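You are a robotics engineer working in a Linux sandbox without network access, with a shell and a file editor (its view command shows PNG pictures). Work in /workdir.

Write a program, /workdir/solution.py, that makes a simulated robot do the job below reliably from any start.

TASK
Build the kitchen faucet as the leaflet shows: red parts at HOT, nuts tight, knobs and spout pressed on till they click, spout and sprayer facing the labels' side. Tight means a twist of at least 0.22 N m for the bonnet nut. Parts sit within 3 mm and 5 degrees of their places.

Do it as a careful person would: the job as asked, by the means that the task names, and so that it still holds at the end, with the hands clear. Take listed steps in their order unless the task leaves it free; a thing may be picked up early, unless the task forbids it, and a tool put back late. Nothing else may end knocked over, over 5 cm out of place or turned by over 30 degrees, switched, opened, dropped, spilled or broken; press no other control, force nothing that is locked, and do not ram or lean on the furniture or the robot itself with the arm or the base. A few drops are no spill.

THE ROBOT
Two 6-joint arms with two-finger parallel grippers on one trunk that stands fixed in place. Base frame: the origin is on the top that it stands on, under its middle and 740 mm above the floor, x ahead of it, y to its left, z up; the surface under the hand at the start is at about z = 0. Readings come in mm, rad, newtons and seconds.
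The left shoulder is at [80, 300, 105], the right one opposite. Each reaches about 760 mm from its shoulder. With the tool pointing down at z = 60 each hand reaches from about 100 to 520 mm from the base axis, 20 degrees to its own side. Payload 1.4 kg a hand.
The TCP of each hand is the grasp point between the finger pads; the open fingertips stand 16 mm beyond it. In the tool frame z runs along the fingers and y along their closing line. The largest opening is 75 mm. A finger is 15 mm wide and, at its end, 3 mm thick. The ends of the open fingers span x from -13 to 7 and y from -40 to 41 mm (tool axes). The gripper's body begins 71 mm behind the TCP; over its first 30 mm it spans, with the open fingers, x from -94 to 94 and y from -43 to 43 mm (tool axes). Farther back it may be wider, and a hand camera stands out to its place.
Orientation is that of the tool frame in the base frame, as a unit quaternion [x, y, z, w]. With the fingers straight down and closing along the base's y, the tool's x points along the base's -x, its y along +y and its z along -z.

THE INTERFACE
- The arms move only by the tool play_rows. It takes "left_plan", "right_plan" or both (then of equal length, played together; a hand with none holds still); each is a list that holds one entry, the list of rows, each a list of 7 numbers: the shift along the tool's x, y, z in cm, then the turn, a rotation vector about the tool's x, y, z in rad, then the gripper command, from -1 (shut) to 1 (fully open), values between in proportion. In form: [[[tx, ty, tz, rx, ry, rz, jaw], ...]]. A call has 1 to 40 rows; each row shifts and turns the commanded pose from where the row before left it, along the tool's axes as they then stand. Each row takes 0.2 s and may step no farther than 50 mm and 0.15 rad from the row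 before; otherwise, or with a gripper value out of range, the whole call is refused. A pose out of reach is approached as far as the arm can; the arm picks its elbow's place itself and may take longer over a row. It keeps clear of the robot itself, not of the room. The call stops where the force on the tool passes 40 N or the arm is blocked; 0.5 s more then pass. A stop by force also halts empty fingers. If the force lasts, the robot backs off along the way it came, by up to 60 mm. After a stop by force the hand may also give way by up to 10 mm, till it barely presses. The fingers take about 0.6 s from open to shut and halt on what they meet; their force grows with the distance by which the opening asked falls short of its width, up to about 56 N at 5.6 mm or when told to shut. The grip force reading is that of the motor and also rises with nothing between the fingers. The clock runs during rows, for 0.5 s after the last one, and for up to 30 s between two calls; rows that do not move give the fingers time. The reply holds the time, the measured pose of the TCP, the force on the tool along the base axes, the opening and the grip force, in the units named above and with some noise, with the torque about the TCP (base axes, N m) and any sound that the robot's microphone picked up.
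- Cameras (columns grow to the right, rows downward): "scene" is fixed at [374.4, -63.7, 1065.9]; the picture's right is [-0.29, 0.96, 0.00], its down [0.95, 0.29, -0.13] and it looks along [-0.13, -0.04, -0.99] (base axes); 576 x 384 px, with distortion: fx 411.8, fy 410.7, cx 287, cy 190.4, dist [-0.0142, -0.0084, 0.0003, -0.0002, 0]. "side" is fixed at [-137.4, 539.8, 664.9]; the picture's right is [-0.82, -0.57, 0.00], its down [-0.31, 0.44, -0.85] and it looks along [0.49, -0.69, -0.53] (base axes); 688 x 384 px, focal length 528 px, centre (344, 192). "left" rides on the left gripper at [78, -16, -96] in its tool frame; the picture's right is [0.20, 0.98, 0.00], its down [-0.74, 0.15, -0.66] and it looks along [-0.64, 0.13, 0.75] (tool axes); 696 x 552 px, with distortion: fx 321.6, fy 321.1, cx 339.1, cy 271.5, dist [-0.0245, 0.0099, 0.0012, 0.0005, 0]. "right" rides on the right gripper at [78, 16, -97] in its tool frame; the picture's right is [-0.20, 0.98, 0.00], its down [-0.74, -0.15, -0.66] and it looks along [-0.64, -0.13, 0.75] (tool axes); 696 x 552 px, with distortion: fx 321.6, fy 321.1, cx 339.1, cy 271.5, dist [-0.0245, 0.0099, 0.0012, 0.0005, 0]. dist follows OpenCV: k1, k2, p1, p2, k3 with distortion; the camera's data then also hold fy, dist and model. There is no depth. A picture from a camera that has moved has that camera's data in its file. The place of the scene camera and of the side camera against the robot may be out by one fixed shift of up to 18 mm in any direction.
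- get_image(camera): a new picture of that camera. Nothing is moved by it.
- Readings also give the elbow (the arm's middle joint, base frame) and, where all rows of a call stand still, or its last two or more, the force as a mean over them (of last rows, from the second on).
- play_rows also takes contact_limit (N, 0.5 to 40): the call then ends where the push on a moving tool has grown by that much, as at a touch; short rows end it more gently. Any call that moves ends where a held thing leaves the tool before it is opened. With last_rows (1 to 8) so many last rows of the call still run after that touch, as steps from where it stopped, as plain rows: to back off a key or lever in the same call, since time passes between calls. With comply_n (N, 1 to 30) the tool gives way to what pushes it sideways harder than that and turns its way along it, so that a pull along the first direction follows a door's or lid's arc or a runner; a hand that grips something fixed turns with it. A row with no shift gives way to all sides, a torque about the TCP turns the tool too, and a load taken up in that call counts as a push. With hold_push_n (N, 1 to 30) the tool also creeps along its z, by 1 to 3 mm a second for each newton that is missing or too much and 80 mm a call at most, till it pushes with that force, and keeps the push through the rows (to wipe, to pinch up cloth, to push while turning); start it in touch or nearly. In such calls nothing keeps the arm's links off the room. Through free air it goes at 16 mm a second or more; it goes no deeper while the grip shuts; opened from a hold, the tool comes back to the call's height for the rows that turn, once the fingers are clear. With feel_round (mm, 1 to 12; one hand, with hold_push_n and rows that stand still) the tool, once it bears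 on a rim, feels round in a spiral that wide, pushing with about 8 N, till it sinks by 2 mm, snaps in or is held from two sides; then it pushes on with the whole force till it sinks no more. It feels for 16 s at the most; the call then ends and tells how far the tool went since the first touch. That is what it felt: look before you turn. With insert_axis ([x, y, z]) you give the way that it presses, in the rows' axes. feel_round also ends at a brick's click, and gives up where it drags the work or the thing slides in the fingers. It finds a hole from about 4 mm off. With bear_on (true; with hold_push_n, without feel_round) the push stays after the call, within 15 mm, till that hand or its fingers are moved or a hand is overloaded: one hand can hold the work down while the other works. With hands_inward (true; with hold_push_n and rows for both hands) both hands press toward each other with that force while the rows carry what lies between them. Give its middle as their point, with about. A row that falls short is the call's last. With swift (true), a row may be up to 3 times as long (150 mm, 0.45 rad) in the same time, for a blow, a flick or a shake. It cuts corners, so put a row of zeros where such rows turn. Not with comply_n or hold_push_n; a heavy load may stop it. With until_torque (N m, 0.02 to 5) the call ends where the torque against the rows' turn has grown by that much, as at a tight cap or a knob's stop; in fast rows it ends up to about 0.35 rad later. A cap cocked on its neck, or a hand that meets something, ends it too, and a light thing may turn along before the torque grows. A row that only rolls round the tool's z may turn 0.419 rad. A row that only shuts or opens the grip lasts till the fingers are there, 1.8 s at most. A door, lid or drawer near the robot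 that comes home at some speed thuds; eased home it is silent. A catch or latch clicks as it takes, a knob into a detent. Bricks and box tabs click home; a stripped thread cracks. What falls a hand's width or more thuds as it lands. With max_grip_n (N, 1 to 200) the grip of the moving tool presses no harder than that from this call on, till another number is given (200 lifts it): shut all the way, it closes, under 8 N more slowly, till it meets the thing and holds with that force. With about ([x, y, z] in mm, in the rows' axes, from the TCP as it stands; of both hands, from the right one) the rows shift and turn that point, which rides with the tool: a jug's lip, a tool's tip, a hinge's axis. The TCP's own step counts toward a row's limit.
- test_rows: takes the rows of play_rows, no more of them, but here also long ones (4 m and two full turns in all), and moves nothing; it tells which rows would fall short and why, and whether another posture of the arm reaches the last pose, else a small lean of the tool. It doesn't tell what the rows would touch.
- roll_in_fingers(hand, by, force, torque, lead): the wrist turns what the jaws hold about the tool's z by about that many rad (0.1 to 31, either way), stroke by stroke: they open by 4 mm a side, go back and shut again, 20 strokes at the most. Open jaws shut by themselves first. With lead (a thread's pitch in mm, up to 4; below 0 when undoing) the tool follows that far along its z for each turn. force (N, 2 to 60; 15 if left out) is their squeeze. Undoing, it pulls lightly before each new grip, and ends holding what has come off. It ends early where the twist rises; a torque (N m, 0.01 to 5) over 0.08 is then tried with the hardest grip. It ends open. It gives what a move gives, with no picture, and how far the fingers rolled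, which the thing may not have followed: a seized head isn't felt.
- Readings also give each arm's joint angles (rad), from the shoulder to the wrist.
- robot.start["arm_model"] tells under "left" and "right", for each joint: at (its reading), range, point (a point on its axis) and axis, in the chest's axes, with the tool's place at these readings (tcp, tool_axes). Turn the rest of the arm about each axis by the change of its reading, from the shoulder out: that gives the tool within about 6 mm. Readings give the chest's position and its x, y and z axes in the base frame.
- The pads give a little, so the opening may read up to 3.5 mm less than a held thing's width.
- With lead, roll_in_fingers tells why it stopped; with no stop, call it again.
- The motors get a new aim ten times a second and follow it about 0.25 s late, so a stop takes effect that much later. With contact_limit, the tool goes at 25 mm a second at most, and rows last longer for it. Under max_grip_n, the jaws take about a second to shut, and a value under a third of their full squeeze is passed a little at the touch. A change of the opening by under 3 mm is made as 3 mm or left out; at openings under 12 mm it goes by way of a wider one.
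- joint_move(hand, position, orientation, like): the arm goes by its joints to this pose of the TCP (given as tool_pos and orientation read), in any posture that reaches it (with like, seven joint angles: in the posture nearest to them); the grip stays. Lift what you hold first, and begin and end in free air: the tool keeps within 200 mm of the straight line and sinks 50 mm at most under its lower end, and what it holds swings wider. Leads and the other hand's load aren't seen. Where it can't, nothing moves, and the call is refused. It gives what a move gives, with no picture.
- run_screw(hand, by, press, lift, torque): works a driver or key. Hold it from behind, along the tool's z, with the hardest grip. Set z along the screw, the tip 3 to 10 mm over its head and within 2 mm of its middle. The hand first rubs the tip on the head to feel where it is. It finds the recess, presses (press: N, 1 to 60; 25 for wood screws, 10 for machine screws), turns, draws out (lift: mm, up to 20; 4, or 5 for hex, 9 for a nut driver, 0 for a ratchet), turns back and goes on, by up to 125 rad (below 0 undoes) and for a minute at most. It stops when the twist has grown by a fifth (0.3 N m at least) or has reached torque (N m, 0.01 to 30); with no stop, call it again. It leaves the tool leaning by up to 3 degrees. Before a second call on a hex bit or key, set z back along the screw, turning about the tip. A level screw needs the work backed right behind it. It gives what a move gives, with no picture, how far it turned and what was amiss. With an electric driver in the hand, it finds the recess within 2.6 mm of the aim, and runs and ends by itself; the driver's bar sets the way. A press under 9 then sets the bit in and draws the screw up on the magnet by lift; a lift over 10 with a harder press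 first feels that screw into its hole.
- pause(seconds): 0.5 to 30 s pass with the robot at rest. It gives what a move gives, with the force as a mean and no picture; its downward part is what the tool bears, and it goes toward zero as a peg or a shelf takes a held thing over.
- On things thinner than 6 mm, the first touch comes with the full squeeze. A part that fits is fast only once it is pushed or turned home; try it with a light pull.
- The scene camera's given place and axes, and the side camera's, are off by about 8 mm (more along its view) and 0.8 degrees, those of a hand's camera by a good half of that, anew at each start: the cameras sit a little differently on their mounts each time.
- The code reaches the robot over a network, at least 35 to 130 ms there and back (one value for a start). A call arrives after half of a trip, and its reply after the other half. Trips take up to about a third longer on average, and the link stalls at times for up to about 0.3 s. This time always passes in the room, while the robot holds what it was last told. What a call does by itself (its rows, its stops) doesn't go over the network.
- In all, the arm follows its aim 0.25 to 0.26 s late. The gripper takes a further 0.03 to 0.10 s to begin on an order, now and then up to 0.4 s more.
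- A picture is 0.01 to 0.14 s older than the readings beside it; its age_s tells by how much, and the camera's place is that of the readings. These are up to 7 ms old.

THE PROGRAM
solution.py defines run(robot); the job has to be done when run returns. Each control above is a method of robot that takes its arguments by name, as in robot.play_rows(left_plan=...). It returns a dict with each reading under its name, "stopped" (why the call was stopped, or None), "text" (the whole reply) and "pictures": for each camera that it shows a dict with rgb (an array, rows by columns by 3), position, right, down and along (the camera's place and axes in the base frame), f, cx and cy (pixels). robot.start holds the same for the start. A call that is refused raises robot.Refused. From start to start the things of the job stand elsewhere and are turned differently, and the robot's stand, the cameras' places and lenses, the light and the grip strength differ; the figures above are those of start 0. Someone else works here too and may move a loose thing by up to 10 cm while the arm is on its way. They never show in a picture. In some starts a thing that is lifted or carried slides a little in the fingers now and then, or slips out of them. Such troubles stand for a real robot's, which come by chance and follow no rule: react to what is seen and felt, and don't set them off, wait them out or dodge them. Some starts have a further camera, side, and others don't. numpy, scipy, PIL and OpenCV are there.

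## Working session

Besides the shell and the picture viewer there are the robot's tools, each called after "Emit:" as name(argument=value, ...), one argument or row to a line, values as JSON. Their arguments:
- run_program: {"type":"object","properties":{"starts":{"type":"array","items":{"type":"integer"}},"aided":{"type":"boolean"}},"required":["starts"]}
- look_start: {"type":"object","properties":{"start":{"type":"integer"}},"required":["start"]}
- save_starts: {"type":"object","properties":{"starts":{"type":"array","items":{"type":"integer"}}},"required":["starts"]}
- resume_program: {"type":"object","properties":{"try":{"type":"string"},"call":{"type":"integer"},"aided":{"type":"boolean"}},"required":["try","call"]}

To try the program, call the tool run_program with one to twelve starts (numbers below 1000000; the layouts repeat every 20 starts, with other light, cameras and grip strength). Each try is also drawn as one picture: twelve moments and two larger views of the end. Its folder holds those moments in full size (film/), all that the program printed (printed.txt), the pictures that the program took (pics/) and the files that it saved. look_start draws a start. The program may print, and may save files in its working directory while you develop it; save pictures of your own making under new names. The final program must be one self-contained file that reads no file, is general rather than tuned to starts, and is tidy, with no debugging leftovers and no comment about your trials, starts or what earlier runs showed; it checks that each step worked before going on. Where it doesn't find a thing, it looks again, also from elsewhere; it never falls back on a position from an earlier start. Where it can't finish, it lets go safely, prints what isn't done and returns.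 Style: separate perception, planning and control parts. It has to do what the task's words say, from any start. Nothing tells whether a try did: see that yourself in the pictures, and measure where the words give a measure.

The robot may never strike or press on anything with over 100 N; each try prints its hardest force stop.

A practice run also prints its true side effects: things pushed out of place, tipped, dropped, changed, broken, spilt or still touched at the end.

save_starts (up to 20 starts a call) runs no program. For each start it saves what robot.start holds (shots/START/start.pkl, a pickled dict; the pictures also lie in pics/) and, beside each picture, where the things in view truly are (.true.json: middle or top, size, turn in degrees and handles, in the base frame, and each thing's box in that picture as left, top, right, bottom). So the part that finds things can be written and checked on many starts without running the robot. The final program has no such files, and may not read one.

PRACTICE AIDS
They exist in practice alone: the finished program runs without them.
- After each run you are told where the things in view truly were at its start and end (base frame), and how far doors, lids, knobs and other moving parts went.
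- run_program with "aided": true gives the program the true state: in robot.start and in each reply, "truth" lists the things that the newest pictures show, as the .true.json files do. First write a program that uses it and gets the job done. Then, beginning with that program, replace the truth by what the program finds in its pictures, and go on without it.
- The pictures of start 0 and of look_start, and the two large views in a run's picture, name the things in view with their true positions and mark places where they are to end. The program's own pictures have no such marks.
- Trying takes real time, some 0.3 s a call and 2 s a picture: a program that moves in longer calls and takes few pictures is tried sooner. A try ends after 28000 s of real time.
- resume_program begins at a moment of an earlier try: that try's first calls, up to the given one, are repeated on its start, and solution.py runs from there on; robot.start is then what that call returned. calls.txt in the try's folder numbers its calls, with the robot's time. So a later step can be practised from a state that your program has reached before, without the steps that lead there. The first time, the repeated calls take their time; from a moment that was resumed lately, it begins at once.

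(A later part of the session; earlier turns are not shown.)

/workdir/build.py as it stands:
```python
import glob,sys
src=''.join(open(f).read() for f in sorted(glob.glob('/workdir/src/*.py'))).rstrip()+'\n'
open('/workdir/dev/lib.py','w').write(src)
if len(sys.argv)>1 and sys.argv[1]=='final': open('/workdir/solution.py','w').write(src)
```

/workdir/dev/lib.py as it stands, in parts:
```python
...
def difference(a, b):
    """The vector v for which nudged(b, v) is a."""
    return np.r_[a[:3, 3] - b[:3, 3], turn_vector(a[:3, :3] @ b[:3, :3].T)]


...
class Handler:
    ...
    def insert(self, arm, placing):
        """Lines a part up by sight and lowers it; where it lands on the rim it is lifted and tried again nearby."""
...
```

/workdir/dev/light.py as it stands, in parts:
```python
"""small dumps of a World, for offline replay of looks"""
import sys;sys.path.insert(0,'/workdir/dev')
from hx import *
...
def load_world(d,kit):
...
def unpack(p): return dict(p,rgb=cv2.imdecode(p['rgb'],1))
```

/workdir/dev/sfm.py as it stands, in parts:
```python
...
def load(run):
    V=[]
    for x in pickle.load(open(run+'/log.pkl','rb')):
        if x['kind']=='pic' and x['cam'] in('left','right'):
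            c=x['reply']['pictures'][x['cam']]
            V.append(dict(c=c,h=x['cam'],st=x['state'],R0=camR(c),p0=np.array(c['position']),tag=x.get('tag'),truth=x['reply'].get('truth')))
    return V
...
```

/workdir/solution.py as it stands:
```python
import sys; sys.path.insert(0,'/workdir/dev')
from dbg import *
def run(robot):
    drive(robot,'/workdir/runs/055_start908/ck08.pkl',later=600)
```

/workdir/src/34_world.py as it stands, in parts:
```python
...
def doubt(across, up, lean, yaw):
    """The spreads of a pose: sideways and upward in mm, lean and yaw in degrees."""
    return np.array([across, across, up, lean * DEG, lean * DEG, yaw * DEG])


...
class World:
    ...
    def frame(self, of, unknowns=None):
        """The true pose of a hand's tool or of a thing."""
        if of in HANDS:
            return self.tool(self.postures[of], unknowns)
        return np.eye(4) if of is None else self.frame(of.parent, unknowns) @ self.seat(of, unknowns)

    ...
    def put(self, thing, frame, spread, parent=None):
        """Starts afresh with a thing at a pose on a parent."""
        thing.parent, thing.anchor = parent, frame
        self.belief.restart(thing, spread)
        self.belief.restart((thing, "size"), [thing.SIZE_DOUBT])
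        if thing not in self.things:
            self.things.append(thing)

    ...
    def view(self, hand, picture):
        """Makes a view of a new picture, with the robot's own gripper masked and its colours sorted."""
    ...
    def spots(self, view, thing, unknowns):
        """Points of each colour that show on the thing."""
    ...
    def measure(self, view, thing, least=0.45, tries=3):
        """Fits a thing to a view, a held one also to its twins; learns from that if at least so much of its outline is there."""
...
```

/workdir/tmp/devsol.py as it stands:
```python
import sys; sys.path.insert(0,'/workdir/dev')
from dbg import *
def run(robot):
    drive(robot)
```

View /workdir/tmp/a.png

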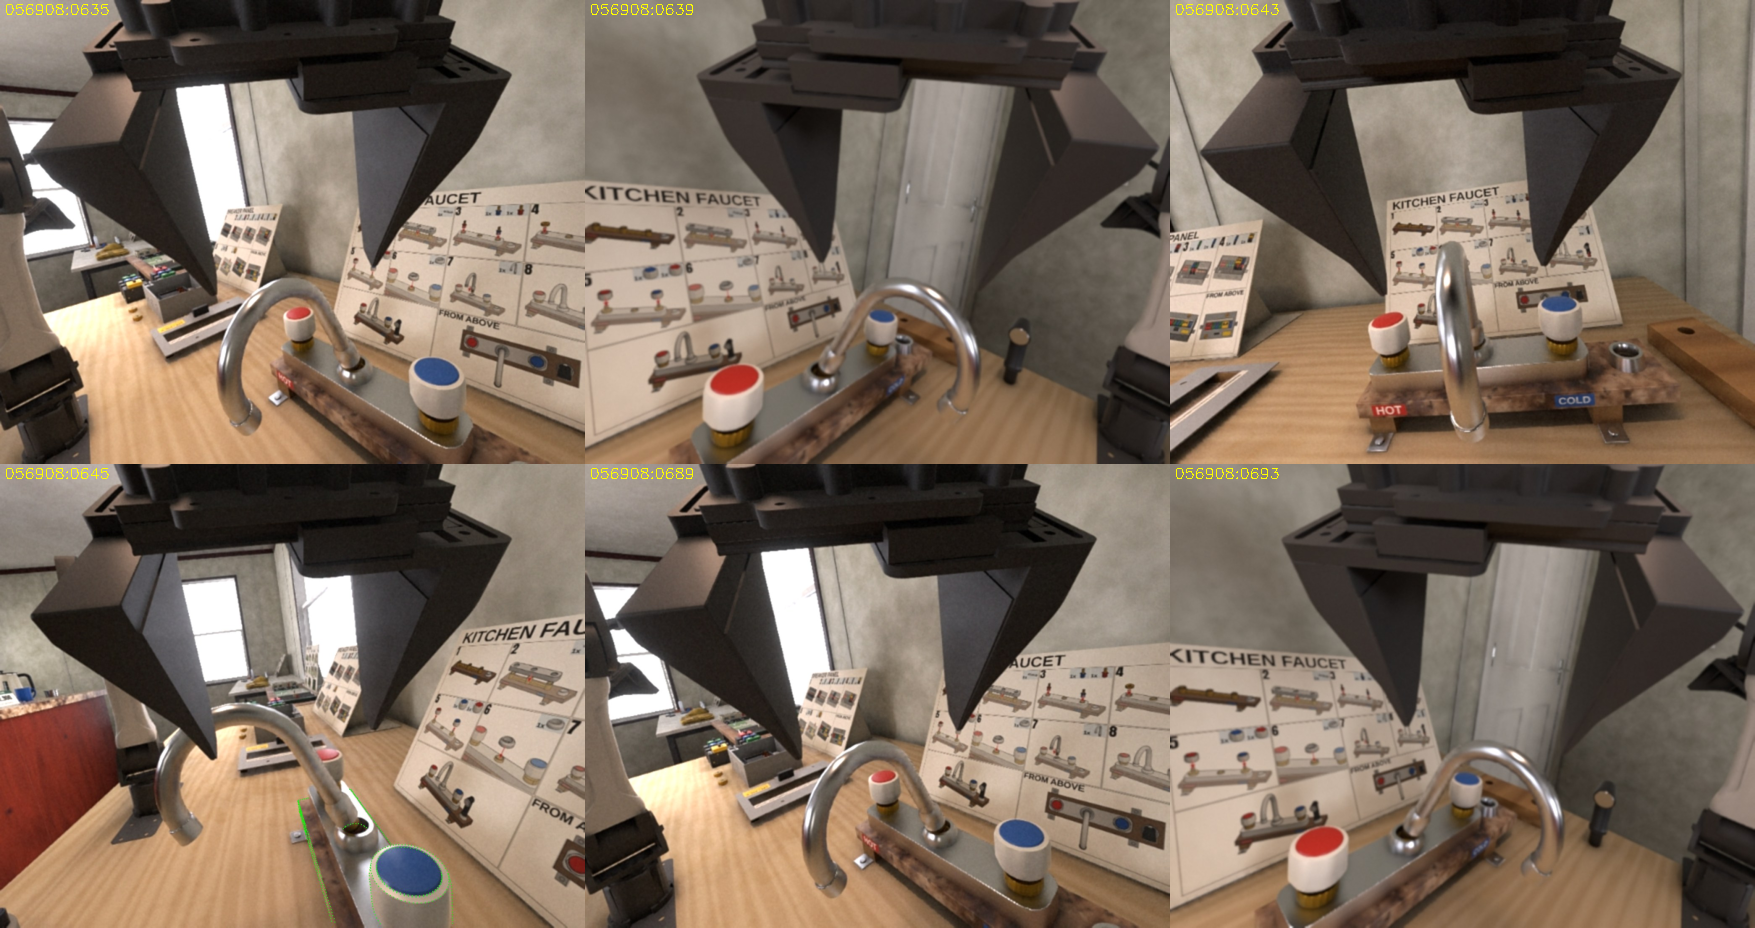

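```bash
cd /workdir && sed -n 1,56p src/34_world.py | sed -n 6,56p; cat > tmp/l1.py <<'E'
import sys;sys.path.insert(0,'/workdir/dev')
from light import *
import pickle
kit=Kit()
d=pickle.load(open('runs/056_start908/w0700.pkl','rb'));W=load_world(d['world'],kit);F=W.frame(kit.spout)
for n in (635,639,643,645,650,689,693):
    d=pickle.load(open(f'runs/056_start908/w{n:04d}.pkl','rb'));W=load_world(d['world'],kit)
    v=W.view(d['hand'],unpack(d['picture']));W.put(kit.spout,F,doubt(3,3,3,3))
    f=W.measure(v,kit.spout,0.4,2);print(n,f,{c:len(p) for c,p in W.spots(v,kit.spout,W.belief.mean).items()},{c:len(p) for c,p in kit.spout.spots.items()},difference(W.frame(kit.spout),F).round(2))
E
python3 tmp/l1.py
```

```text
def doubt(across, up, lean, yaw):
    """The spreads of a pose: sideways and upward in mm, lean and yaw in degrees."""
    return np.array([across, across, up, lean * DEG, lean * DEG, yaw * DEG])


def read_joints(reply, hand):
    """The joint readings, with the left arm's mirrored back, and refined by the finer reading of the tool's place."""
    joints = np.array(reply[hand + "_joint angles"], float)[[0, 1, 3, 4, 5, 6]]
    if hand == "left":
        joints = joints * [-1, 1, 1, 1, -1, -1] + [0, 0, 0, 0, np.pi, 0]
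    places = tool_pose(hand, joints + np.vstack([np.zeros(6), 1e-4 * np.eye(6)]))[:, :3, 3]
    slopes = (places[1:] - places[0]) / 1e-4
    return joints + slopes @ np.linalg.solve(slopes.T @ slopes + 1e4 * np.eye(3), reply[hand + "_tool_pos"] - places[0])


class Posture:
    """One or many sets of an arm's joint readings."""

    def __init__(self, hand, joints):
        self.hand, self.joints, self.levers = hand, joints, levers(hand, joints)


class Thing:
    """A rigid thing. Its anchor is its pose on its parent: the base (None), a hand, or another thing."""
    SIZE_DOUBT = 0.001

    def __init__(self, name, shape, symmetry=2 * np.pi):
        self.name, self.shape, self.symmetry, self.parent, self.anchor = name, shape, symmetry, None, None
        self.spots = {colour: scattered(shape.skin(3.0, colour), 150) for colour in shape.colours if colour != "chrome"}
        self.points = scattered(shape.skin(3.0), int(min(40 + shape.radius, 200)))

    def period(self, rest):
        """The turn on the table after which it looks the same in a rest; 0 if it is round."""
        return self.symmetry if rest in (UPRIGHT, UPSIDE_DOWN) else 2 * np.pi

    def lies_alike(self, a, b):
        """Whether it fills the same space, the same way up, at two poses."""
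        return a[:3, 2] @ b[:3, 2] > 0.95 and self.shape.distance(carry(inverse(a) @ b, self.points)).max() < 7


Fit = namedtuple("Fit", "support likeness share")


class World:
    """The best knowledge of every pose, with the errors of the arms' readings and of the cameras' places."""
    OFFSETS, SAG = np.array([0.6, 0.7, 1.1, 1.8, 1.5, 3.0]) * DEG, np.array([0, 1, 1, 1, 1, 0]) * 0.5 * DEG
    PLAY = np.array([0.14, 0.06, 0.06, 0.09, 0.1, 0.1]) * DEG
    TINT_BINS = np.arange(0.04, 0.3, 0.01), np.arange(0.14, 0.38, 0.01)

    def __init__(self, start):
635 Fit(support=np.float64(0.8566529289079834), likeness={'brass': np.float64(0.1746606334841629)}, share=np.float64(0.9475409836065574)) {'brass': 12} {'brass': 150} [-0.48  0.53 -0.53 -0.    0.    0.01]
639 Fit(support=np.float64(0.6431430025225771), likeness={'brass': np.float64(0.18065359477124185)}, share=np.float64(0.9442622950819672)) {'brass': 14} {'brass': 150} [-0.22  0.71 -0.4   0.01  0.    0.  ]
643 Fit(support=np.float64(0.7328435130424817), likeness={'brass': np.float64(0.050980392156862744)}, share=np.float64(0.9409722222222222)) {'brass': 7} {'brass': 150} [ 0.42 -0.12  0.07 -0.    0.    0.  ]
645 Fit(support=np.float64(0.8735711003173033), likeness={'brass': np.float64(0.11870286576168929)}, share=np.float64(0.8807339449541285)) {'brass': 25} {'brass': 150} [ 0.33 -0.25 -0.2   0.    0.   -0.  ]
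650 Fit(support=np.float64(0.7018243654828087), likeness={'brass': np.float64(0.5690980392156862)}, share=np.float64(0.879746835443038)) {'brass': 28} {'brass': 150} [-1.32  0.35  0.69  0.    0.    0.  ]
689 Fit(support=np.float64(0.8777772577075129), likeness={'brass': np.float64(0.20693815987933634)}, share=np.float64(0.9511400651465798)) {'brass': 12} {'brass': 150} [-0.49  0.74 -0.34 -0.    0.    0.01]
693 Fit(support=np.float64(0.6416517734380481), likeness={'brass': np.float64(0.19424836601307188)}, share=np.float64(0.9442622950819672)) {'brass': 14} {'brass': 150} [ 0.25  0.63 -0.16  0.    0.    0.  ]
```

```bash
cd /workdir
python3 build.py final && cp solution.py tmp/final_057.py && rm -rf tmp/src_ctx15a && cp -r src tmp/src_ctx15a && awk 'length>135' solution.py | wc -l && cp tmp/devsol.py solution.py; df -h /workdir | tail -1
```

```text
0
/dev/vda        252G  7.4G   74G  10% /
```

Emit:
run_program(
  starts=[1000,1001,1003,1005,1006,1007],
)

```text
start 1000: the program ran to its end; ended at 968 s after 533 calls; force stops 0; side effects: none; picture: runs/057_start1000/film.png
truly, at the start (base frame, mm): deck plate middle [219.0, -155.0, 13.0], turned 130.0 degrees; red cartridge middle [63.0, -55.0, 27.0], turned 13.0 degrees; blue cartridge middle [349.0, 22.0, 27.0], turned -97.0 degrees; spout ring middle [233.0, -355.0, 8.0], turned -36.0 degrees; side sprayer middle [457.0, -458.0, 60.0], turned 77.0 degrees; bonnet nut middle [249.0, 62.0, 6.0], turned -86.0 degrees; red knob middle [441.0, -144.0, 19.0], turned -178.0 degrees; bonnet nut middle [363.0, 127.0, 6.0], turned -76.0 degrees; blue knob middle [452.0, 14.0, 19.0], turned 61.0 degrees; spout middle [352.0, -420.0, 101.0], turned 162.0 degrees; panel cover middle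 [345.0, 245.0, 30.0], turned -180.0 degrees; cover rest middle [345.0, 245.0, 9.0], turned -90.0 degrees; faucet leaflet middle [615.0, -228.0, 133.0], turned -91.0 degrees; parts holder middle [281.0, -461.0, 15.0], turned -108.0 degrees; panel leaflet middle [614.0, 520.0, 133.0], turned -90.0 degrees
truly, at the end (base frame, mm): deck plate middle [376.0, -195.0, 58.0], turned 90.0 degrees; red cartridge middle [375.0, -93.0, 80.0], turned -93.0 degrees; blue cartridge middle [375.0, -296.0, 80.0], turned -89.0 degrees; spout ring middle [375.0, -195.0, 78.0], turned -66.0 degrees; side sprayer middle [370.0, -367.0, 89.0], turned -91.0 degrees; bonnet nut middle [375.0, -297.0, 77.0], turned -179.0 degrees; red knob middle [375.0, -93.0, 107.0], turned -149.0 degrees; bonnet nut middle [375.0, -93.0, 77.0], turned -96.0 degrees; blue knob middle [375.0, -296.0, 107.0], turned 76.0 degrees; spout middle [316.0, -194.0, 149.0], turned -91.0 degrees; parts holder middle [282.0, -458.0, 15.0], turned -110.0 degrees
DONE surveys 1 |

start 1001: the program ran to its end; ended at 1032 s after 559 calls; force stops 0; side effects: none; picture: runs/057_start1001/film.png
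truly, at the start (base frame, mm): deck plate middle [294.0, -220.0, 13.0], turned -97.0 degrees; red cartridge middle [228.0, -32.0, 27.0], turned -85.0 degrees; blue cartridge middle [173.0, 104.0, 27.0], turned -179.0 degrees; spout ring middle [247.0, -477.0, 8.0], turned 165.0 degrees; side sprayer middle [167.0, -465.0, 60.0], turned 69.0 degrees; bonnet nut middle [192.0, -113.0, 6.0], turned 23.0 degrees; red knob middle [450.0, -18.0, 19.0], turned 15.0 degrees; bonnet nut middle [169.0, -44.0, 6.0], turned 59.0 degrees; blue knob middle [529.0, 84.0, 19.0], turned -4.0 degrees; spout middle [422.0, -382.0, 101.0], turned -161.0 degrees; panel cover middle [345.0, 245.0, 30.0], turned -180.0 degrees; cover rest middle [345.0, 245.0, 9.0], turned -90.0 degrees; faucet leaflet middle [606.0, -306.0, 133.0], turned -90.0 degrees; parts holder middle [390.0, -458.0, 15.0], turned -71.0 degrees; panel leaflet middle [614.0, 520.0, 133.0], turned -90.0 degrees
truly, at the end (base frame, mm): deck plate middle [376.0, -195.0, 58.0], turned -90.0 degrees; red cartridge middle [375.0, -93.0, 80.0], turned -93.0 degrees; blue cartridge middle [375.0, -297.0, 80.0], turned 87.0 degrees; spout ring middle [375.0, -195.0, 78.0], turned -106.0 degrees; side sprayer middle [370.0, -368.0, 89.0], turned -89.0 degrees; bonnet nut middle [375.0, -297.0, 77.0], turned -163.0 degrees; red knob middle [375.0, -93.0, 107.0], turned 29.0 degrees; bonnet nut middle [375.0, -93.0, 77.0], turned 83.0 degrees; blue knob middle [375.0, -297.0, 107.0], turned -94.0 degrees; spout middle [316.0, -195.0, 149.0], turned -90.0 degrees; parts holder middle [389.0, -458.0, 15.0], turned -71.0 degrees
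DONE surveys 1 |

start 1003: the program ran to its end; ended at 1259 s after 637 calls; force stops 0; side effects: none; picture: runs/057_start1003/film.png
truly, at the start (base frame, mm): deck plate middle [183.0, -95.0, 13.0], turned -136.0 degrees; red cartridge middle [355.0, 224.0, 27.0], turned 99.0 degrees; blue cartridge middle [210.0, 213.0, 27.0], turned -21.0 degrees; spout ring middle [195.0, -291.0, 8.0], turned 132.0 degrees; side sprayer middle [289.0, -357.0, 60.0], turned 148.0 degrees; bonnet nut middle [274.0, 262.0, 6.0], turned 23.0 degrees; red knob middle [316.0, 120.0, 19.0], turned 88.0 degrees; bonnet nut middle [191.0, 156.0, 6.0], turned -161.0 degrees; blue knob middle [440.0, 251.0, 19.0], turned 20.0 degrees; spout middle [387.0, -250.0, 100.0], turned -178.0 degrees; parts holder middle [334.0, -313.0, 15.0], turned -88.0 degrees; panel cover middle [295.0, 395.0, 30.0], turned -180.0 degrees; cover rest middle [295.0, 395.0, 9.0], turned -90.0 degrees; faucet leaflet middle [564.0, -47.0, 133.0], turned -90.0 degrees; panel leaflet middle [564.0, 670.0, 133.0], turned -90.0 degrees
truly, at the end (base frame, mm): deck plate middle [326.0, -45.0, 58.0], turned -90.0 degrees; red cartridge middle [325.0, 57.0, 80.0], turned 88.0 degrees; blue cartridge middle [325.0, -147.0, 80.0], turned -92.0 degrees; spout ring middle [325.0, -45.0, 78.0], turned 57.0 degrees; side sprayer middle [320.0, -217.0, 89.0], turned -90.0 degrees; bonnet nut middle [325.0, 57.0, 77.0], turned -104.0 degrees; red knob middle [325.0, 57.0, 107.0], turned 147.0 degrees; bonnet nut middle [325.0, -147.0, 77.0], turned -131.0 degrees; blue knob middle [325.0, -147.0, 107.0], turned -25.0 degrees; spout middle [266.0, -45.0, 149.0], turned -90.0 degrees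; panel cover middle [295.0, 395.0, 30.0], turned -180.0 degrees; cover rest middle [295.0, 395.0, 9.0], turned -90.0 degrees
DONE surveys 2 | deck plate: the deck plate is stuck, or slid in the fingers

start 1005: the program ran to its end; ended at 1123 s after 554 calls; force stops 0; side effects: none; picture: runs/057_start1005/film.png
truly, at the start (base frame, mm): deck plate middle [257.0, -130.0, 13.0], turned 96.0 degrees; red cartridge middle [160.0, -85.0, 27.0], turned -21.0 degrees; blue cartridge middle [165.0, 91.0, 27.0], turned 167.0 degrees; spout ring middle [171.0, -237.0, 8.0], turned -164.0 degrees; side sprayer middle [247.0, -362.0, 60.0], turned -85.0 degrees; bonnet nut middle [239.0, 185.0, 6.0], turned -120.0 degrees; red knob middle [356.0, 99.0, 19.0], turned 84.0 degrees; bonnet nut middle [84.0, 109.0, 6.0], turned 65.0 degrees; blue knob middle [278.0, 96.0, 19.0], turned 105.0 degrees; spout middle [451.0, -342.0, 100.0], turned 177.0 degrees; panel cover middle [345.0, 345.0, 30.0], turned -180.0 degrees; cover rest middle [345.0, 345.0, 9.0], turned -90.0 degrees; parts holder middle [392.0, -400.0, 15.0], turned -93.0 degrees; faucet leaflet middle [594.0, -23.0, 133.0], turned -86.0 degrees; panel leaflet middle [614.0, 620.0, 133.0], turned -90.0 degrees
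truly, at the end (base frame, mm): deck plate middle [375.0, -95.0, 58.0], turned 90.0 degrees; red cartridge middle [375.0, 7.0, 80.0], turned 87.0 degrees; blue cartridge middle [375.0, -197.0, 80.0], turned 87.0 degrees; spout ring middle [375.0, -94.0, 78.0], turned -60.0 degrees; side sprayer middle [369.0, -267.0, 89.0], turned -91.0 degrees; bonnet nut middle [375.0, 7.0, 77.0], turned -108.0 degrees; red knob middle [375.0, 7.0, 107.0], turned 129.0 degrees; bonnet nut middle [375.0, -197.0, 77.0], turned 121.0 degrees; blue knob middle [375.0, -197.0, 107.0], turned 16.0 degrees; spout middle [316.0, -95.0, 149.0], turned -90.0 degrees
DONE surveys 1 |

start 1006: the program ran to its end; ended at 1073 s after 554 calls; force stops 0; side effects: none; picture: runs/057_start1006/film.png
truly, at the start (base frame, mm): deck plate middle [255.0, -90.0, 13.0], turned -91.0 degrees; red cartridge middle [136.0, -14.0, 27.0], turned 162.0 degrees; blue cartridge middle [312.0, -138.0, 27.0], turned 3.0 degrees; spout ring middle [156.0, -229.0, 8.0], turned 108.0 degrees; side sprayer middle [271.0, -384.0, 66.0], turned -12.0 degrees; bonnet nut middle [277.0, 113.0, 6.0], turned 63.0 degrees; red knob middle [350.0, 92.0, 19.0], turned -63.0 degrees; bonnet nut middle [359.0, 214.0, 6.0], turned 15.0 degrees; blue knob middle [438.0, 207.0, 19.0], turned -39.0 degrees; spout middle [359.0, -287.0, 101.0], turned -162.0 degrees; panel cover middle [345.0, 345.0, 30.0], turned -180.0 degrees; cover rest middle [345.0, 345.0, 9.0], turned -90.0 degrees; faucet leaflet middle [569.0, -179.0, 133.0], turned -96.0 degrees; parts holder middle [325.0, -362.0, 15.0], turned -72.0 degrees; panel leaflet middle [614.0, 620.0, 133.0], turned -90.0 degrees
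truly, at the end (base frame, mm): deck plate middle [375.0, -95.0, 58.0], turned -90.0 degrees; red cartridge middle [375.0, 7.0, 80.0], turned -93.0 degrees; blue cartridge middle [375.0, -197.0, 80.0], turned -93.0 degrees; spout ring middle [374.0, -94.0, 78.0], turned -147.0 degrees; side sprayer middle [369.0, -266.0, 89.0], turned -91.0 degrees; bonnet nut middle [375.0, -197.0, 77.0], turned 105.0 degrees; red knob middle [375.0, 7.0, 107.0], turned -33.0 degrees; bonnet nut middle [375.0, 7.0, 77.0], turned -122.0 degrees; blue knob middle [375.0, -197.0, 107.0], turned -159.0 degrees; spout middle [316.0, -95.0, 149.0], turned -90.0 degrees; parts holder middle [325.0, -362.0, 15.0], turned -72.0 degrees; panel cover middle [345.0, 345.0, 30.0], turned -180.0 degrees
DONE surveys 1 |

start 1007: the program ran to its end; ended at 988 s after 536 calls; force stops 0; side effects: none; picture: runs/057_start1007/film.png
truly, at the start (base frame, mm): deck plate middle [230.0, -209.0, 13.0], turned 64.0 degrees; red cartridge middle [431.0, -298.0, 27.0], turned 175.0 degrees; blue cartridge middle [162.0, 53.0, 27.0], turned -27.0 degrees; spout ring middle [73.0, -462.0, 8.0], turned -96.0 degrees; side sprayer middle [424.0, -627.0, 60.0], turned -159.0 degrees; bonnet nut middle [109.0, -97.0, 6.0], turned 112.0 degrees; red knob middle [355.0, -42.0, 19.0], turned -84.0 degrees; bonnet nut middle [266.0, -2.0, 6.0], turned 82.0 degrees; blue knob middle [491.0, -58.0, 19.0], turned 115.0 degrees; spout middle [374.0, -484.0, 101.0], turned 173.0 degrees; panel cover middle [345.0, 145.0, 30.0], turned -180.0 degrees; cover rest middle [345.0, 145.0, 9.0], turned -90.0 degrees; faucet leaflet middle [614.0, -325.0, 133.0], turned -90.0 degrees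; panel leaflet middle [614.0, 420.0, 133.0], turned -90.0 degrees; parts holder middle [312.0, -537.0, 15.0], turned -97.0 degrees
truly, at the end (base frame, mm): deck plate middle [376.0, -294.0, 58.0], turned -90.0 degrees; red cartridge middle [375.0, -193.0, 80.0], turned 87.0 degrees; blue cartridge middle [375.0, -397.0, 80.0], turned -93.0 degrees; spout ring middle [375.0, -295.0, 78.0], turned -64.0 degrees; side sprayer middle [369.0, -467.0, 89.0], turned -90.0 degrees; bonnet nut middle [375.0, -397.0, 77.0], turned 20.0 degrees; red knob middle [375.0, -193.0, 107.0], turned -159.0 degrees; bonnet nut middle [375.0, -193.0, 77.0], turned 154.0 degrees; blue knob middle [375.0, -397.0, 107.0], turned 12.0 degrees; spout middle [316.0, -294.0, 149.0], turned -91.0 degrees; parts holder middle [311.0, -539.0, 15.0], turned -98.0 degrees
DONE surveys 1 |
```

```bash
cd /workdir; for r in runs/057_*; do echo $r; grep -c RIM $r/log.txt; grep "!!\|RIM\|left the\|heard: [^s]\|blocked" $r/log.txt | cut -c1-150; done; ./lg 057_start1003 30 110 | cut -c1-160
```

```text
runs/057_start1000
1
[140 254s]   RIM bonnet nut [3.0 5.0 22.7] -> [3.3 7.1 21.6]
runs/057_start1001
0
runs/057_start1003
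0
[61 132s] !! deck plate: the deck plate is stuck, or slid in the fingers
runs/057_start1005
2
[100 211s]   RIM red cartridge [1.0 0.7 25.0] -> [1.2 0.7 25.2]
[470 957s]   RIM spout [3.5 0.3 27.4] -> [5.1 -0.2 23.7]
runs/057_start1006
0
runs/057_start1007
0
45 felt [-0.1 0.9 -2.5] [0.2 -0.1 -0.1] F [-1.2, 2.5, -0.9]
45 reached deck plate left cost 0.9 pitch 10 head -136 lean 10 [-0.0 -1.2 21.5] goal None miss [-0.1 0.9 -2.5]
46 gap 53.4 53.1
46 way_out [-17.3 10.0 0.0]
61 !! deck plate: the deck plate is stuck, or slid in the fingers
105 felt [-0.2 0.0 0.6] [-0.1 0.0 -0.2] F [0.0, 1.5, 1.1]
105 reached deck plate right cost 0.8 pitch 10 head 38 lean 10 [0.0 1.2 21.5] goal None miss [-0.2 0.0 0.6]
106 gap 53.6 52.7
106 way_out [-20.0 0.0 0.0]
```

Emit:
run_program(
  starts=[1002,1009,1011,1012,1013,1016],
)

```text
start 1002: the program ran to its end; ended at 1149 s after 580 calls; force stops 0; side effects: none; picture: runs/058_start1002/film.png
truly, at the start (base frame, mm): deck plate middle [207.0, -86.0, 13.0], turned -91.0 degrees; red cartridge middle [272.0, -175.0, 27.0], turned -4.0 degrees; blue cartridge middle [500.0, 38.0, 27.0], turned 62.0 degrees; spout ring middle [228.0, -394.0, 8.0], turned -53.0 degrees; side sprayer middle [329.0, -431.0, 60.0], turned -169.0 degrees; bonnet nut middle [83.0, 9.0, 6.0], turned -129.0 degrees; red knob middle [444.0, 139.0, 19.0], turned -117.0 degrees; bonnet nut middle [220.0, 124.0, 6.0], turned -86.0 degrees; blue knob middle [573.0, 193.0, 19.0], turned 135.0 degrees; spout middle [429.0, -284.0, 101.0], turned 175.0 degrees; panel cover middle [345.0, 345.0, 30.0], turned -180.0 degrees; parts holder middle [369.0, -340.0, 15.0], turned -95.0 degrees; cover rest middle [345.0, 345.0, 9.0],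 turned -90.0 degrees; faucet leaflet middle [595.0, -216.0, 133.0], turned -85.0 degrees; panel leaflet middle [614.0, 620.0, 133.0], turned -90.0 degrees
truly, at the end (base frame, mm): deck plate middle [375.0, -94.0, 58.0], turned -90.0 degrees; red cartridge middle [375.0, 7.0, 80.0], turned -93.0 degrees; blue cartridge middle [375.0, -197.0, 80.0], turned 87.0 degrees; spout ring middle [375.0, -95.0, 78.0], turned 108.0 degrees; side sprayer middle [370.0, -267.0, 89.0], turned -90.0 degrees; bonnet nut middle [375.0, -197.0, 77.0], turned 0.0 degrees; red knob middle [375.0, 7.0, 107.0], turned -57.0 degrees; bonnet nut middle [375.0, 7.0, 77.0], turned -56.0 degrees; blue knob middle [375.0, -197.0, 107.0], turned 86.0 degrees; spout middle [316.0, -94.0, 149.0], turned -91.0 degrees; panel cover middle [345.0, 345.0, 30.0], turned -180.0 degrees
DONE surveys 1 |

start 1009: the program ran to its end; ended at 1440 s after 728 calls; force stops 0; side effects: none; picture: runs/058_start1009/film.png
truly, at the start (base frame, mm): deck plate middle [252.0, -92.0, 13.0], turned -86.0 degrees; red cartridge middle [142.0, 152.0, 27.0], turned 33.0 degrees; blue cartridge middle [140.0, -129.0, 27.0], turned 132.0 degrees; spout ring middle [148.0, -210.0, 8.0], turned -169.0 degrees; side sprayer middle [247.0, -361.0, 60.0], turned 171.0 degrees; bonnet nut middle [259.0, 83.0, 6.0], turned -98.0 degrees; red knob middle [372.0, 122.0, 19.0], turned 8.0 degrees; bonnet nut middle [486.0, 163.0, 6.0], turned 136.0 degrees; blue knob middle [516.0, 240.0, 19.0], turned 180.0 degrees; spout middle [346.0, -284.0, 100.0], turned 157.0 degrees; panel cover middle [345.0, 345.0, 30.0], turned -180.0 degrees; cover rest middle [345.0, 345.0, 9.0], turned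 -90.0 degrees; faucet leaflet middle [559.0, -182.0, 133.0], turned -95.0 degrees; parts holder middle [272.0, -318.0, 15.0], turned -114.0 degrees; panel leaflet middle [614.0, 620.0, 133.0], turned -90.0 degrees
truly, at the end (base frame, mm): deck plate middle [375.0, -96.0, 58.0], turned -89.0 degrees; red cartridge middle [375.0, 7.0, 80.0], turned -93.0 degrees; blue cartridge middle [375.0, -197.0, 80.0], turned -93.0 degrees; spout ring middle [375.0, -95.0, 78.0], turned -94.0 degrees; side sprayer middle [370.0, -267.0, 89.0], turned -90.0 degrees; bonnet nut middle [375.0, -197.0, 77.0], turned -136.0 degrees; red knob middle [375.0, 7.0, 107.0], turned 66.0 degrees; bonnet nut middle [375.0, 7.0, 77.0], turned 88.0 degrees; blue knob middle [375.0, -197.0, 107.0], turned 51.0 degrees; spout middle [316.0, -94.0, 149.0], turned -91.0 degrees; parts holder middle [271.0, -318.0, 15.0], turned -114.0 degrees; panel cover middle [345.0, 345.0, 30.0], turned -180.0 degrees
DONE surveys 3 |

start 1011: the program ran to its end; ended at 1375 s after 720 calls; force stops 0; side effects: none; picture: runs/058_start1011/film.png
truly, at the start (base frame, mm): deck plate middle [254.0, -13.0, 13.0], turned -66.0 degrees; red cartridge middle [361.0, 159.0, 27.0], turned -18.0 degrees; blue cartridge middle [493.0, 222.0, 27.0], turned -111.0 degrees; spout ring middle [260.0, -185.0, 8.0], turned -101.0 degrees; side sprayer middle [378.0, -395.0, 60.0], turned 140.0 degrees; bonnet nut middle [101.0, 79.0, 6.0], turned -12.0 degrees; red knob middle [441.0, -24.0, 19.0], turned 25.0 degrees; bonnet nut middle [224.0, 228.0, 6.0], turned -171.0 degrees; blue knob middle [451.0, 141.0, 19.0], turned 6.0 degrees; spout middle [347.0, -256.0, 101.0], turned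 166.0 degrees; panel cover middle [345.0, 395.0, 30.0], turned -180.0 degrees; cover rest middle [345.0, 395.0, 9.0], turned -90.0 degrees; parts holder middle [279.0, -302.0, 15.0], turned -104.0 degrees; faucet leaflet middle [604.0, -114.0, 133.0], turned -88.0 degrees; panel leaflet middle [614.0, 670.0, 133.0], turned -90.0 degrees
truly, at the end (base frame, mm): deck plate middle [375.0, -46.0, 58.0], turned -89.0 degrees; red cartridge middle [375.0, 56.0, 80.0], turned 87.0 degrees; blue cartridge middle [375.0, -147.0, 80.0], turned -92.0 degrees; spout ring middle [375.0, -45.0, 78.0], turned -101.0 degrees; side sprayer middle [370.0, -218.0, 89.0], turned -90.0 degrees; bonnet nut middle [375.0, -147.0, 77.0], turned -110.0 degrees; red knob middle [375.0, 56.0, 107.0], turned -21.0 degrees; bonnet nut middle [375.0, 57.0, 77.0], turned 111.0 degrees; blue knob middle [375.0, -147.0, 107.0], turned 22.0 degrees; spout middle [316.0, -44.0, 149.0], turned -91.0 degrees; panel cover middle [345.0, 395.0, 30.0], turned -180.0 degrees; cover rest middle [345.0, 395.0, 9.0], turned -90.0 degrees
DONE surveys 2 | bonnet nut: stopped in row 32 (left hand): the held thing left the tool; the commanded pose is now the measure

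start 1012: the program ran to its end; ended at 1174 s after 612 calls; force stops 0; side effects: none; picture: runs/058_start1012/film.png
truly, at the start (base frame, mm): deck plate middle [225.0, 60.0, 13.0], turned -68.0 degrees; red cartridge middle [438.0, 45.0, 27.0], turned -55.0 degrees; blue cartridge middle [357.0, 172.0, 27.0], turned 166.0 degrees; spout ring middle [105.0, -26.0, 8.0], turned 146.0 degrees; side sprayer middle [302.0, -337.0, 60.0], turned 54.0 degrees; bonnet nut middle [148.0, 251.0, 6.0], turned 32.0 degrees; red knob middle [410.0, 239.0, 19.0], turned -100.0 degrees; bonnet nut middle [176.0, 323.0, 6.0], turned 3.0 degrees; blue knob middle [343.0, 287.0, 19.0], turned 0.0 degrees; spout middle [363.0, -193.0, 101.0], turned 161.0 degrees; parts holder middle [291.0, -233.0, 15.0], turned -109.0 degrees; panel cover middle [345.0, 445.0, 30.0], turned -180.0 degrees; cover rest middle [345.0, 445.0, 9.0], turned -90.0 degrees; faucet leaflet middle [611.0, -16.0, 133.0], turned -89.0 degrees
truly, at the end (base frame, mm): deck plate middle [375.0, 4.0, 58.0], turned -90.0 degrees; red cartridge middle [375.0, 107.0, 80.0], turned -93.0 degrees; blue cartridge middle [375.0, -97.0, 80.0], turned -93.0 degrees; spout ring middle [375.0, 5.0, 78.0], turned 26.0 degrees; side sprayer middle [369.0, -167.0, 89.0], turned -90.0 degrees; bonnet nut middle [375.0, -97.0, 77.0], turned -156.0 degrees; red knob middle [375.0, 107.0, 107.0], turned -132.0 degrees; bonnet nut middle [375.0, 107.0, 77.0], turned -122.0 degrees; blue knob middle [375.0, -97.0, 107.0], turned -42.0 degrees; spout middle [316.0, 6.0, 149.0], turned -91.0 degrees; panel cover middle [345.0, 445.0, 30.0], turned -180.0 degrees; cover rest middle [345.0,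 445.0, 9.0], turned -90.0 degrees
DONE surveys 1 |

start 1013: the program ran to its end; ended at 1568 s after 824 calls; force stops 0; side effects: none; picture: runs/058_start1013/film.png
truly, at the start (base frame, mm): deck plate middle [162.0, -111.0, 13.0], turned 75.0 degrees; red cartridge middle [420.0, -16.0, 27.0], turned 169.0 degrees; blue cartridge middle [78.0, 52.0, 27.0], turned 8.0 degrees; spout ring middle [175.0, -294.0, 8.0], turned 78.0 degrees; side sprayer middle [338.0, -497.0, 60.0], turned 112.0 degrees; bonnet nut middle [197.0, 79.0, 6.0], turned -71.0 degrees; red knob middle [397.0, 55.0, 19.0], turned 148.0 degrees; bonnet nut middle [133.0, 152.0, 6.0], turned -9.0 degrees; blue knob middle [283.0, 151.0, 19.0], turned -145.0 degrees; spout middle [363.0, -332.0, 101.0], turned -160.0 degrees; panel cover middle [295.0, 295.0, 30.0], turned -180.0 degrees; cover rest middle [295.0, 295.0, 9.0], turned -90.0 degrees; parts holder middle [332.0, -408.0, 15.0], turned -70.0 degrees; faucet leaflet middle [568.0, -135.0, 133.0], turned -90.0 degrees; panel leaflet middle [564.0, 570.0, 133.0], turned -90.0 degrees
truly, at the end (base frame, mm): deck plate middle [325.0, -144.0, 58.0], turned 90.0 degrees; red cartridge middle [325.0, -43.0, 80.0], turned 88.0 degrees; blue cartridge middle [325.0, -246.0, 80.0], turned 87.0 degrees; spout ring middle [325.0, -145.0, 78.0], turned -149.0 degrees; side sprayer middle [319.0, -317.0, 89.0], turned -90.0 degrees; bonnet nut middle [325.0, -247.0, 77.0], turned -110.0 degrees; red knob middle [325.0, -43.0, 107.0], turned 87.0 degrees; bonnet nut middle [325.0, -43.0, 77.0], turned 2.0 degrees; blue knob middle [325.0, -246.0, 107.0], turned 109.0 degrees; spout middle [266.0, -144.0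, 149.0], turned -91.0 degrees; parts holder middle [332.0, -408.0, 15.0], turned -70.0 degrees; panel cover middle [295.0, 295.0, 30.0], turned -180.0 degrees
DONE surveys 2 | blue cartridge: the blue cartridge does not go into its place

start 1016: the program ran to its end; ended at 1130 s after 578 calls; force stops 0; side effects: none; picture: runs/058_start1016/film.png
truly, at the start (base frame, mm): deck plate middle [269.0, -14.0, 13.0], turned -85.0 degrees; red cartridge middle [487.0, 204.0, 27.0], turned 49.0 degrees; blue cartridge middle [469.0, -78.0, 27.0], turned 135.0 degrees; spout ring middle [138.0, -119.0, 8.0], turned -131.0 degrees; side sprayer middle [353.0, -392.0, 60.0], turned -104.0 degrees; bonnet nut middle [148.0, 104.0, 6.0], turned 104.0 degrees; red knob middle [427.0, 138.0, 19.0], turned -155.0 degrees; bonnet nut middle [140.0, 169.0, 6.0], turned 5.0 degrees; blue knob middle [459.0, 260.0, 19.0], turned 0.0 degrees; spout middle [433.0, -233.0, 101.0], turned -178.0 degrees; parts holder middle [380.0, -295.0, 15.0], turned -88.0 degrees; panel cover middle [345.0, 395.0, 30.0], turned -180.0 degrees; cover rest middle [345.0, 395.0, 9.0], turned -90.0 degrees; faucet leaflet middle [614.0, -75.0, 133.0], turned -90.0 degrees; panel leaflet middle [614.0, 670.0, 133.0], turned -90.0 degrees
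truly, at the end (base frame, mm): deck plate middle [375.0, -45.0, 58.0], turned -90.0 degrees; red cartridge middle [375.0, 56.0, 80.0], turned 87.0 degrees; blue cartridge middle [375.0, -147.0, 80.0], turned 87.0 degrees; spout ring middle [375.0, -45.0, 78.0], turned 124.0 degrees; side sprayer middle [370.0, -217.0, 89.0], turned -89.0 degrees; bonnet nut middle [375.0, -147.0, 77.0], turned 55.0 degrees; red knob middle [375.0, 56.0, 107.0], turned -79.0 degrees; bonnet nut middle [375.0, 57.0, 77.0], turned 80.0 degrees; blue knob middle [375.0, -147.0, 107.0], turned -105.0 degrees; spout middle [316.0, -44.0, 149.0], turned -90.0 degrees; panel cover middle [345.0, 395.0, 30.0], turned -180.0 degrees
DONE surveys 1 |
```

```bash
cd /workdir; for r in runs/058_*; do echo $r; grep "!!\|RIM\|left the\|heard: [^s]\|blocked" $r/log.txt | cut -c1-150; done; grep -n "STEP" runs/058_start1013/log.txt | head -5
```

```text
runs/058_start1002
runs/058_start1009
[320 625s]   RIM bonnet nut [1.7 -0.5 22.4] -> [3.5 -0.8 21.1]
[457 903s] !! blue knob: the blue knob is not where it was
runs/058_start1011
[331 706s]   >> stopped in row 32 (left hand): the held thing left the tool; the commanded pose is now the measured one
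[331 706s] !! bonnet nut: stopped in row 32 (left hand): the held thing left the tool; the commanded pose is now the measured one
[482 949s]   RIM blue knob [0.8 -6.6 18.8] -> [1.1 -8.4 17.9]
[489 957s]   RIM blue knob [0.5 -3.5 18.0] -> [0.7 -4.8 17.3]
[502 977s]   RIM blue knob [4.0 -14.6 18.3] -> [4.0 -14.6 18.3]
runs/058_start1012
runs/058_start1013
[310 589s]   RIM blue cartridge [5.3 6.2 26.2] -> [5.3 6.2 26.2]
[311 591s] !! blue cartridge: the blue cartridge does not go into its place
runs/058_start1016
1:[0 0s] STEP 0 deck plate
30:[61 132s] STEP 1 red cartridge
70:[101 202s] STEP 2 blue cartridge
280:[348 650s] STEP 3 bonnet nut
363:[459 877s] STEP 4 bonnet nut
```

```bash
cd /workdir && ./lg 058_start1013 101 150 -s | grep -v pair | cut -c1-150 | head -40; ./lg 058_start1013 300 348 | grep -v pair | cut -c1-150; ./crop 3 0.7 480 380 1180 1104 058_start1013 104 108 116 118 125 131
```

```text
101 left red cartridge [0.3 -0.1 0.0 -0.4]
101 accept True red cartridge [0.3 -0.1 0.0 -0.4]
101 STEP 2 blue cartridge
103 see r nut .89 1.6/0.1; car .68 1.2/1.7; car .71 1.2/8.4; car .74 0.0/0.9
105 see r nut .84 1.4/0.1; nut .89 0.5/0.0; car .79 0.5/0.0; car .79 0.6/0.2
108 see r nut .80 0.3/0.0; nut .88 0.1/0.0; car .72 0.2/0.4; car .71 0.2/13.9
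109 felt [0.0 0.2 2.0] [0.5 0.1 -0.7] F [-0.3, 0.0, 0.7]
109 reached blue cartridge right cost 1.8 pitch 0 head 9 lean -0 [0.0 0.0 48.7] goal None miss [0.0 0.2 2.0]
110 gap 11.0 50.4
112 see r car .77 0.8/0.9; car .73 4.6/8.9; nut .86 1.0/0.0
114 see r car .76 0.3/0.2; car .80 1.6/0.7; bod .76 0.7/0.2; spo .31 0.0/0.0
117 see r car .81 0.3/0.1; car .84 0.8/0.3; bod .76 0.7/0.1; spo .32 0.0/0.0
119 see r car .82 0.2/0.2; car .82 0.4/0.4; car .79 0.1/1.7; bod .76 0.5/0.1; spo .61 4.0/4.5
124 >> row 5 (right): touch
125 >> row 1 (right): touch
125 felt [-0.9 -1.3 6.8] [0.3 -0.6 -2.8] F [0.6, 0.2, -0.4]
126 see r car .00 0.0/0.0; car .00 0.0/0.0; car .00 0.0/0.0; car .44 5.6/2.1; car .00 0.0/0.0; bod .81 0.4/0.1; spo .38 0.0/0.0; rin .72 0.4/0.0
126 entered blue cartridge [-0.1 0.5 4.5] -> [0.0 0.1 4.5]
127 stroke 18 rows -> True turned 0.0 F [0.0, 0.0, 4.3] T [0.07, -0.04, -0.01] gap 11.0
129 >> row 1 (right): touch
129 felt [-0.7 -0.6 6.3] [0.3 -0.5 -2.7] F [0.0, 0.5, 0.4]
130 see r car .00 0.0/0.0; car .00 0.0/0.0; car .00 0.0/0.0; car .76 6.1/5.8; bod .86 0.4/0.1; spo .50 1.2/0.9; rin .75 0.2/0.0
130 entered blue cartridge [-0.4 0.3 4.1] -> [-0.0 0.0 4.1]
131 stroke 26 rows -> True turned 0.2 F [2.0, -0.4, 0.9] T [0.0, -0.02, -0.06] gap 11.0
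133 felt [-0.4 -0.1 6.2] [0.4 -0.6 -2.7] F [0.3, 0.0, 4.5]
134 see r car .00 0.0/0.0; car .00 0.0/0.0; car .00 0.0/0.0; car .77 5.7/5.1; car .00 0.0/0.0; bod .78 0.2/0.0; spo .22 0.0/0.0; rin .75 0.1/0.0
134 entered blue cartridge [-0.5 0.1 3.9] -> [-0.0 -0.0 3.9]
135 stroke 34 rows -> True turned 0.2 F [1.9, 0.2, 1.2] T [0.01, 0.01, 0.05] gap 10.6
137 felt [-0.6 0.1 6.0] [0.5 -0.6 -2.7] F [0.9, 0.6, 4.4]
138 see r car .00 0.0/0.0; car .00 0.0/0.0; car .00 0.0/0.0; car .37 0.0/0.0; car .00 0.0/0.0; bod .74 0.3/0.1; spo .56 0.6/0.6; rin .76 0.1/0.0
138 entered blue cartridge [-0.1 -0.2 3.7] -> [-0.0 -0.0 3.7]
145 see r car .70 1.6/0.8; car .79 2.9/0.5; bod .79 0.7/0.1; pla .57 0.2/0.0; spo .76 0.4/0.2
150 >> row 5 (right): touch
308 >> row 3 (right): touch
309 >> row 2 (right): touch
309 felt [-5.5 -2.7 28.4] [0.1 -0.3 -2.4] F [-0.5, -1.3, -0.6]
310 RIM blue cartridge [5.3 6.2 26.2] -> [5.3 6.2 26.2]
311 !! blue cartridge: the blue cartridge does not go into its place
317 felt [0.5 -0.1 1.9] [0.1 -0.0 0.0] F [0.2, -0.1, 3.2]
317 down blue cartridge [200.0 -180.0 0.0] tilt 0 is 0 pitch 3
330 felt [-0.5 0.3 -0.7] [0.2 -0.1 0.0] F [-0.9, 0.4, 0.1]
330 reached blue cartridge right cost 1.0 pitch 38 head -2 lean 38 [4.0 -1.1 49.1] goal None miss [-0.5 0.3 -0.7]
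331 gap 10.6 49.6
342 felt [0.7 -0.4 2.0] [-0.0 -0.2 0.0] F [0.6, 0.5, 2.9]
343 entered blue cartridge [-0.9 0.2 -0.1] -> [-0.2 -0.1 0.1]
343 down blue cartridge [324.7 -245.7 52.8] tilt 0 is 0 pitch 37
348 left blue cartridge [0.3 -0.1 0.2 -0.1]
348 accept True blue cartridge [0.3 -0.1 0.2 -0.1]
348 STEP 3 bonnet nut
```

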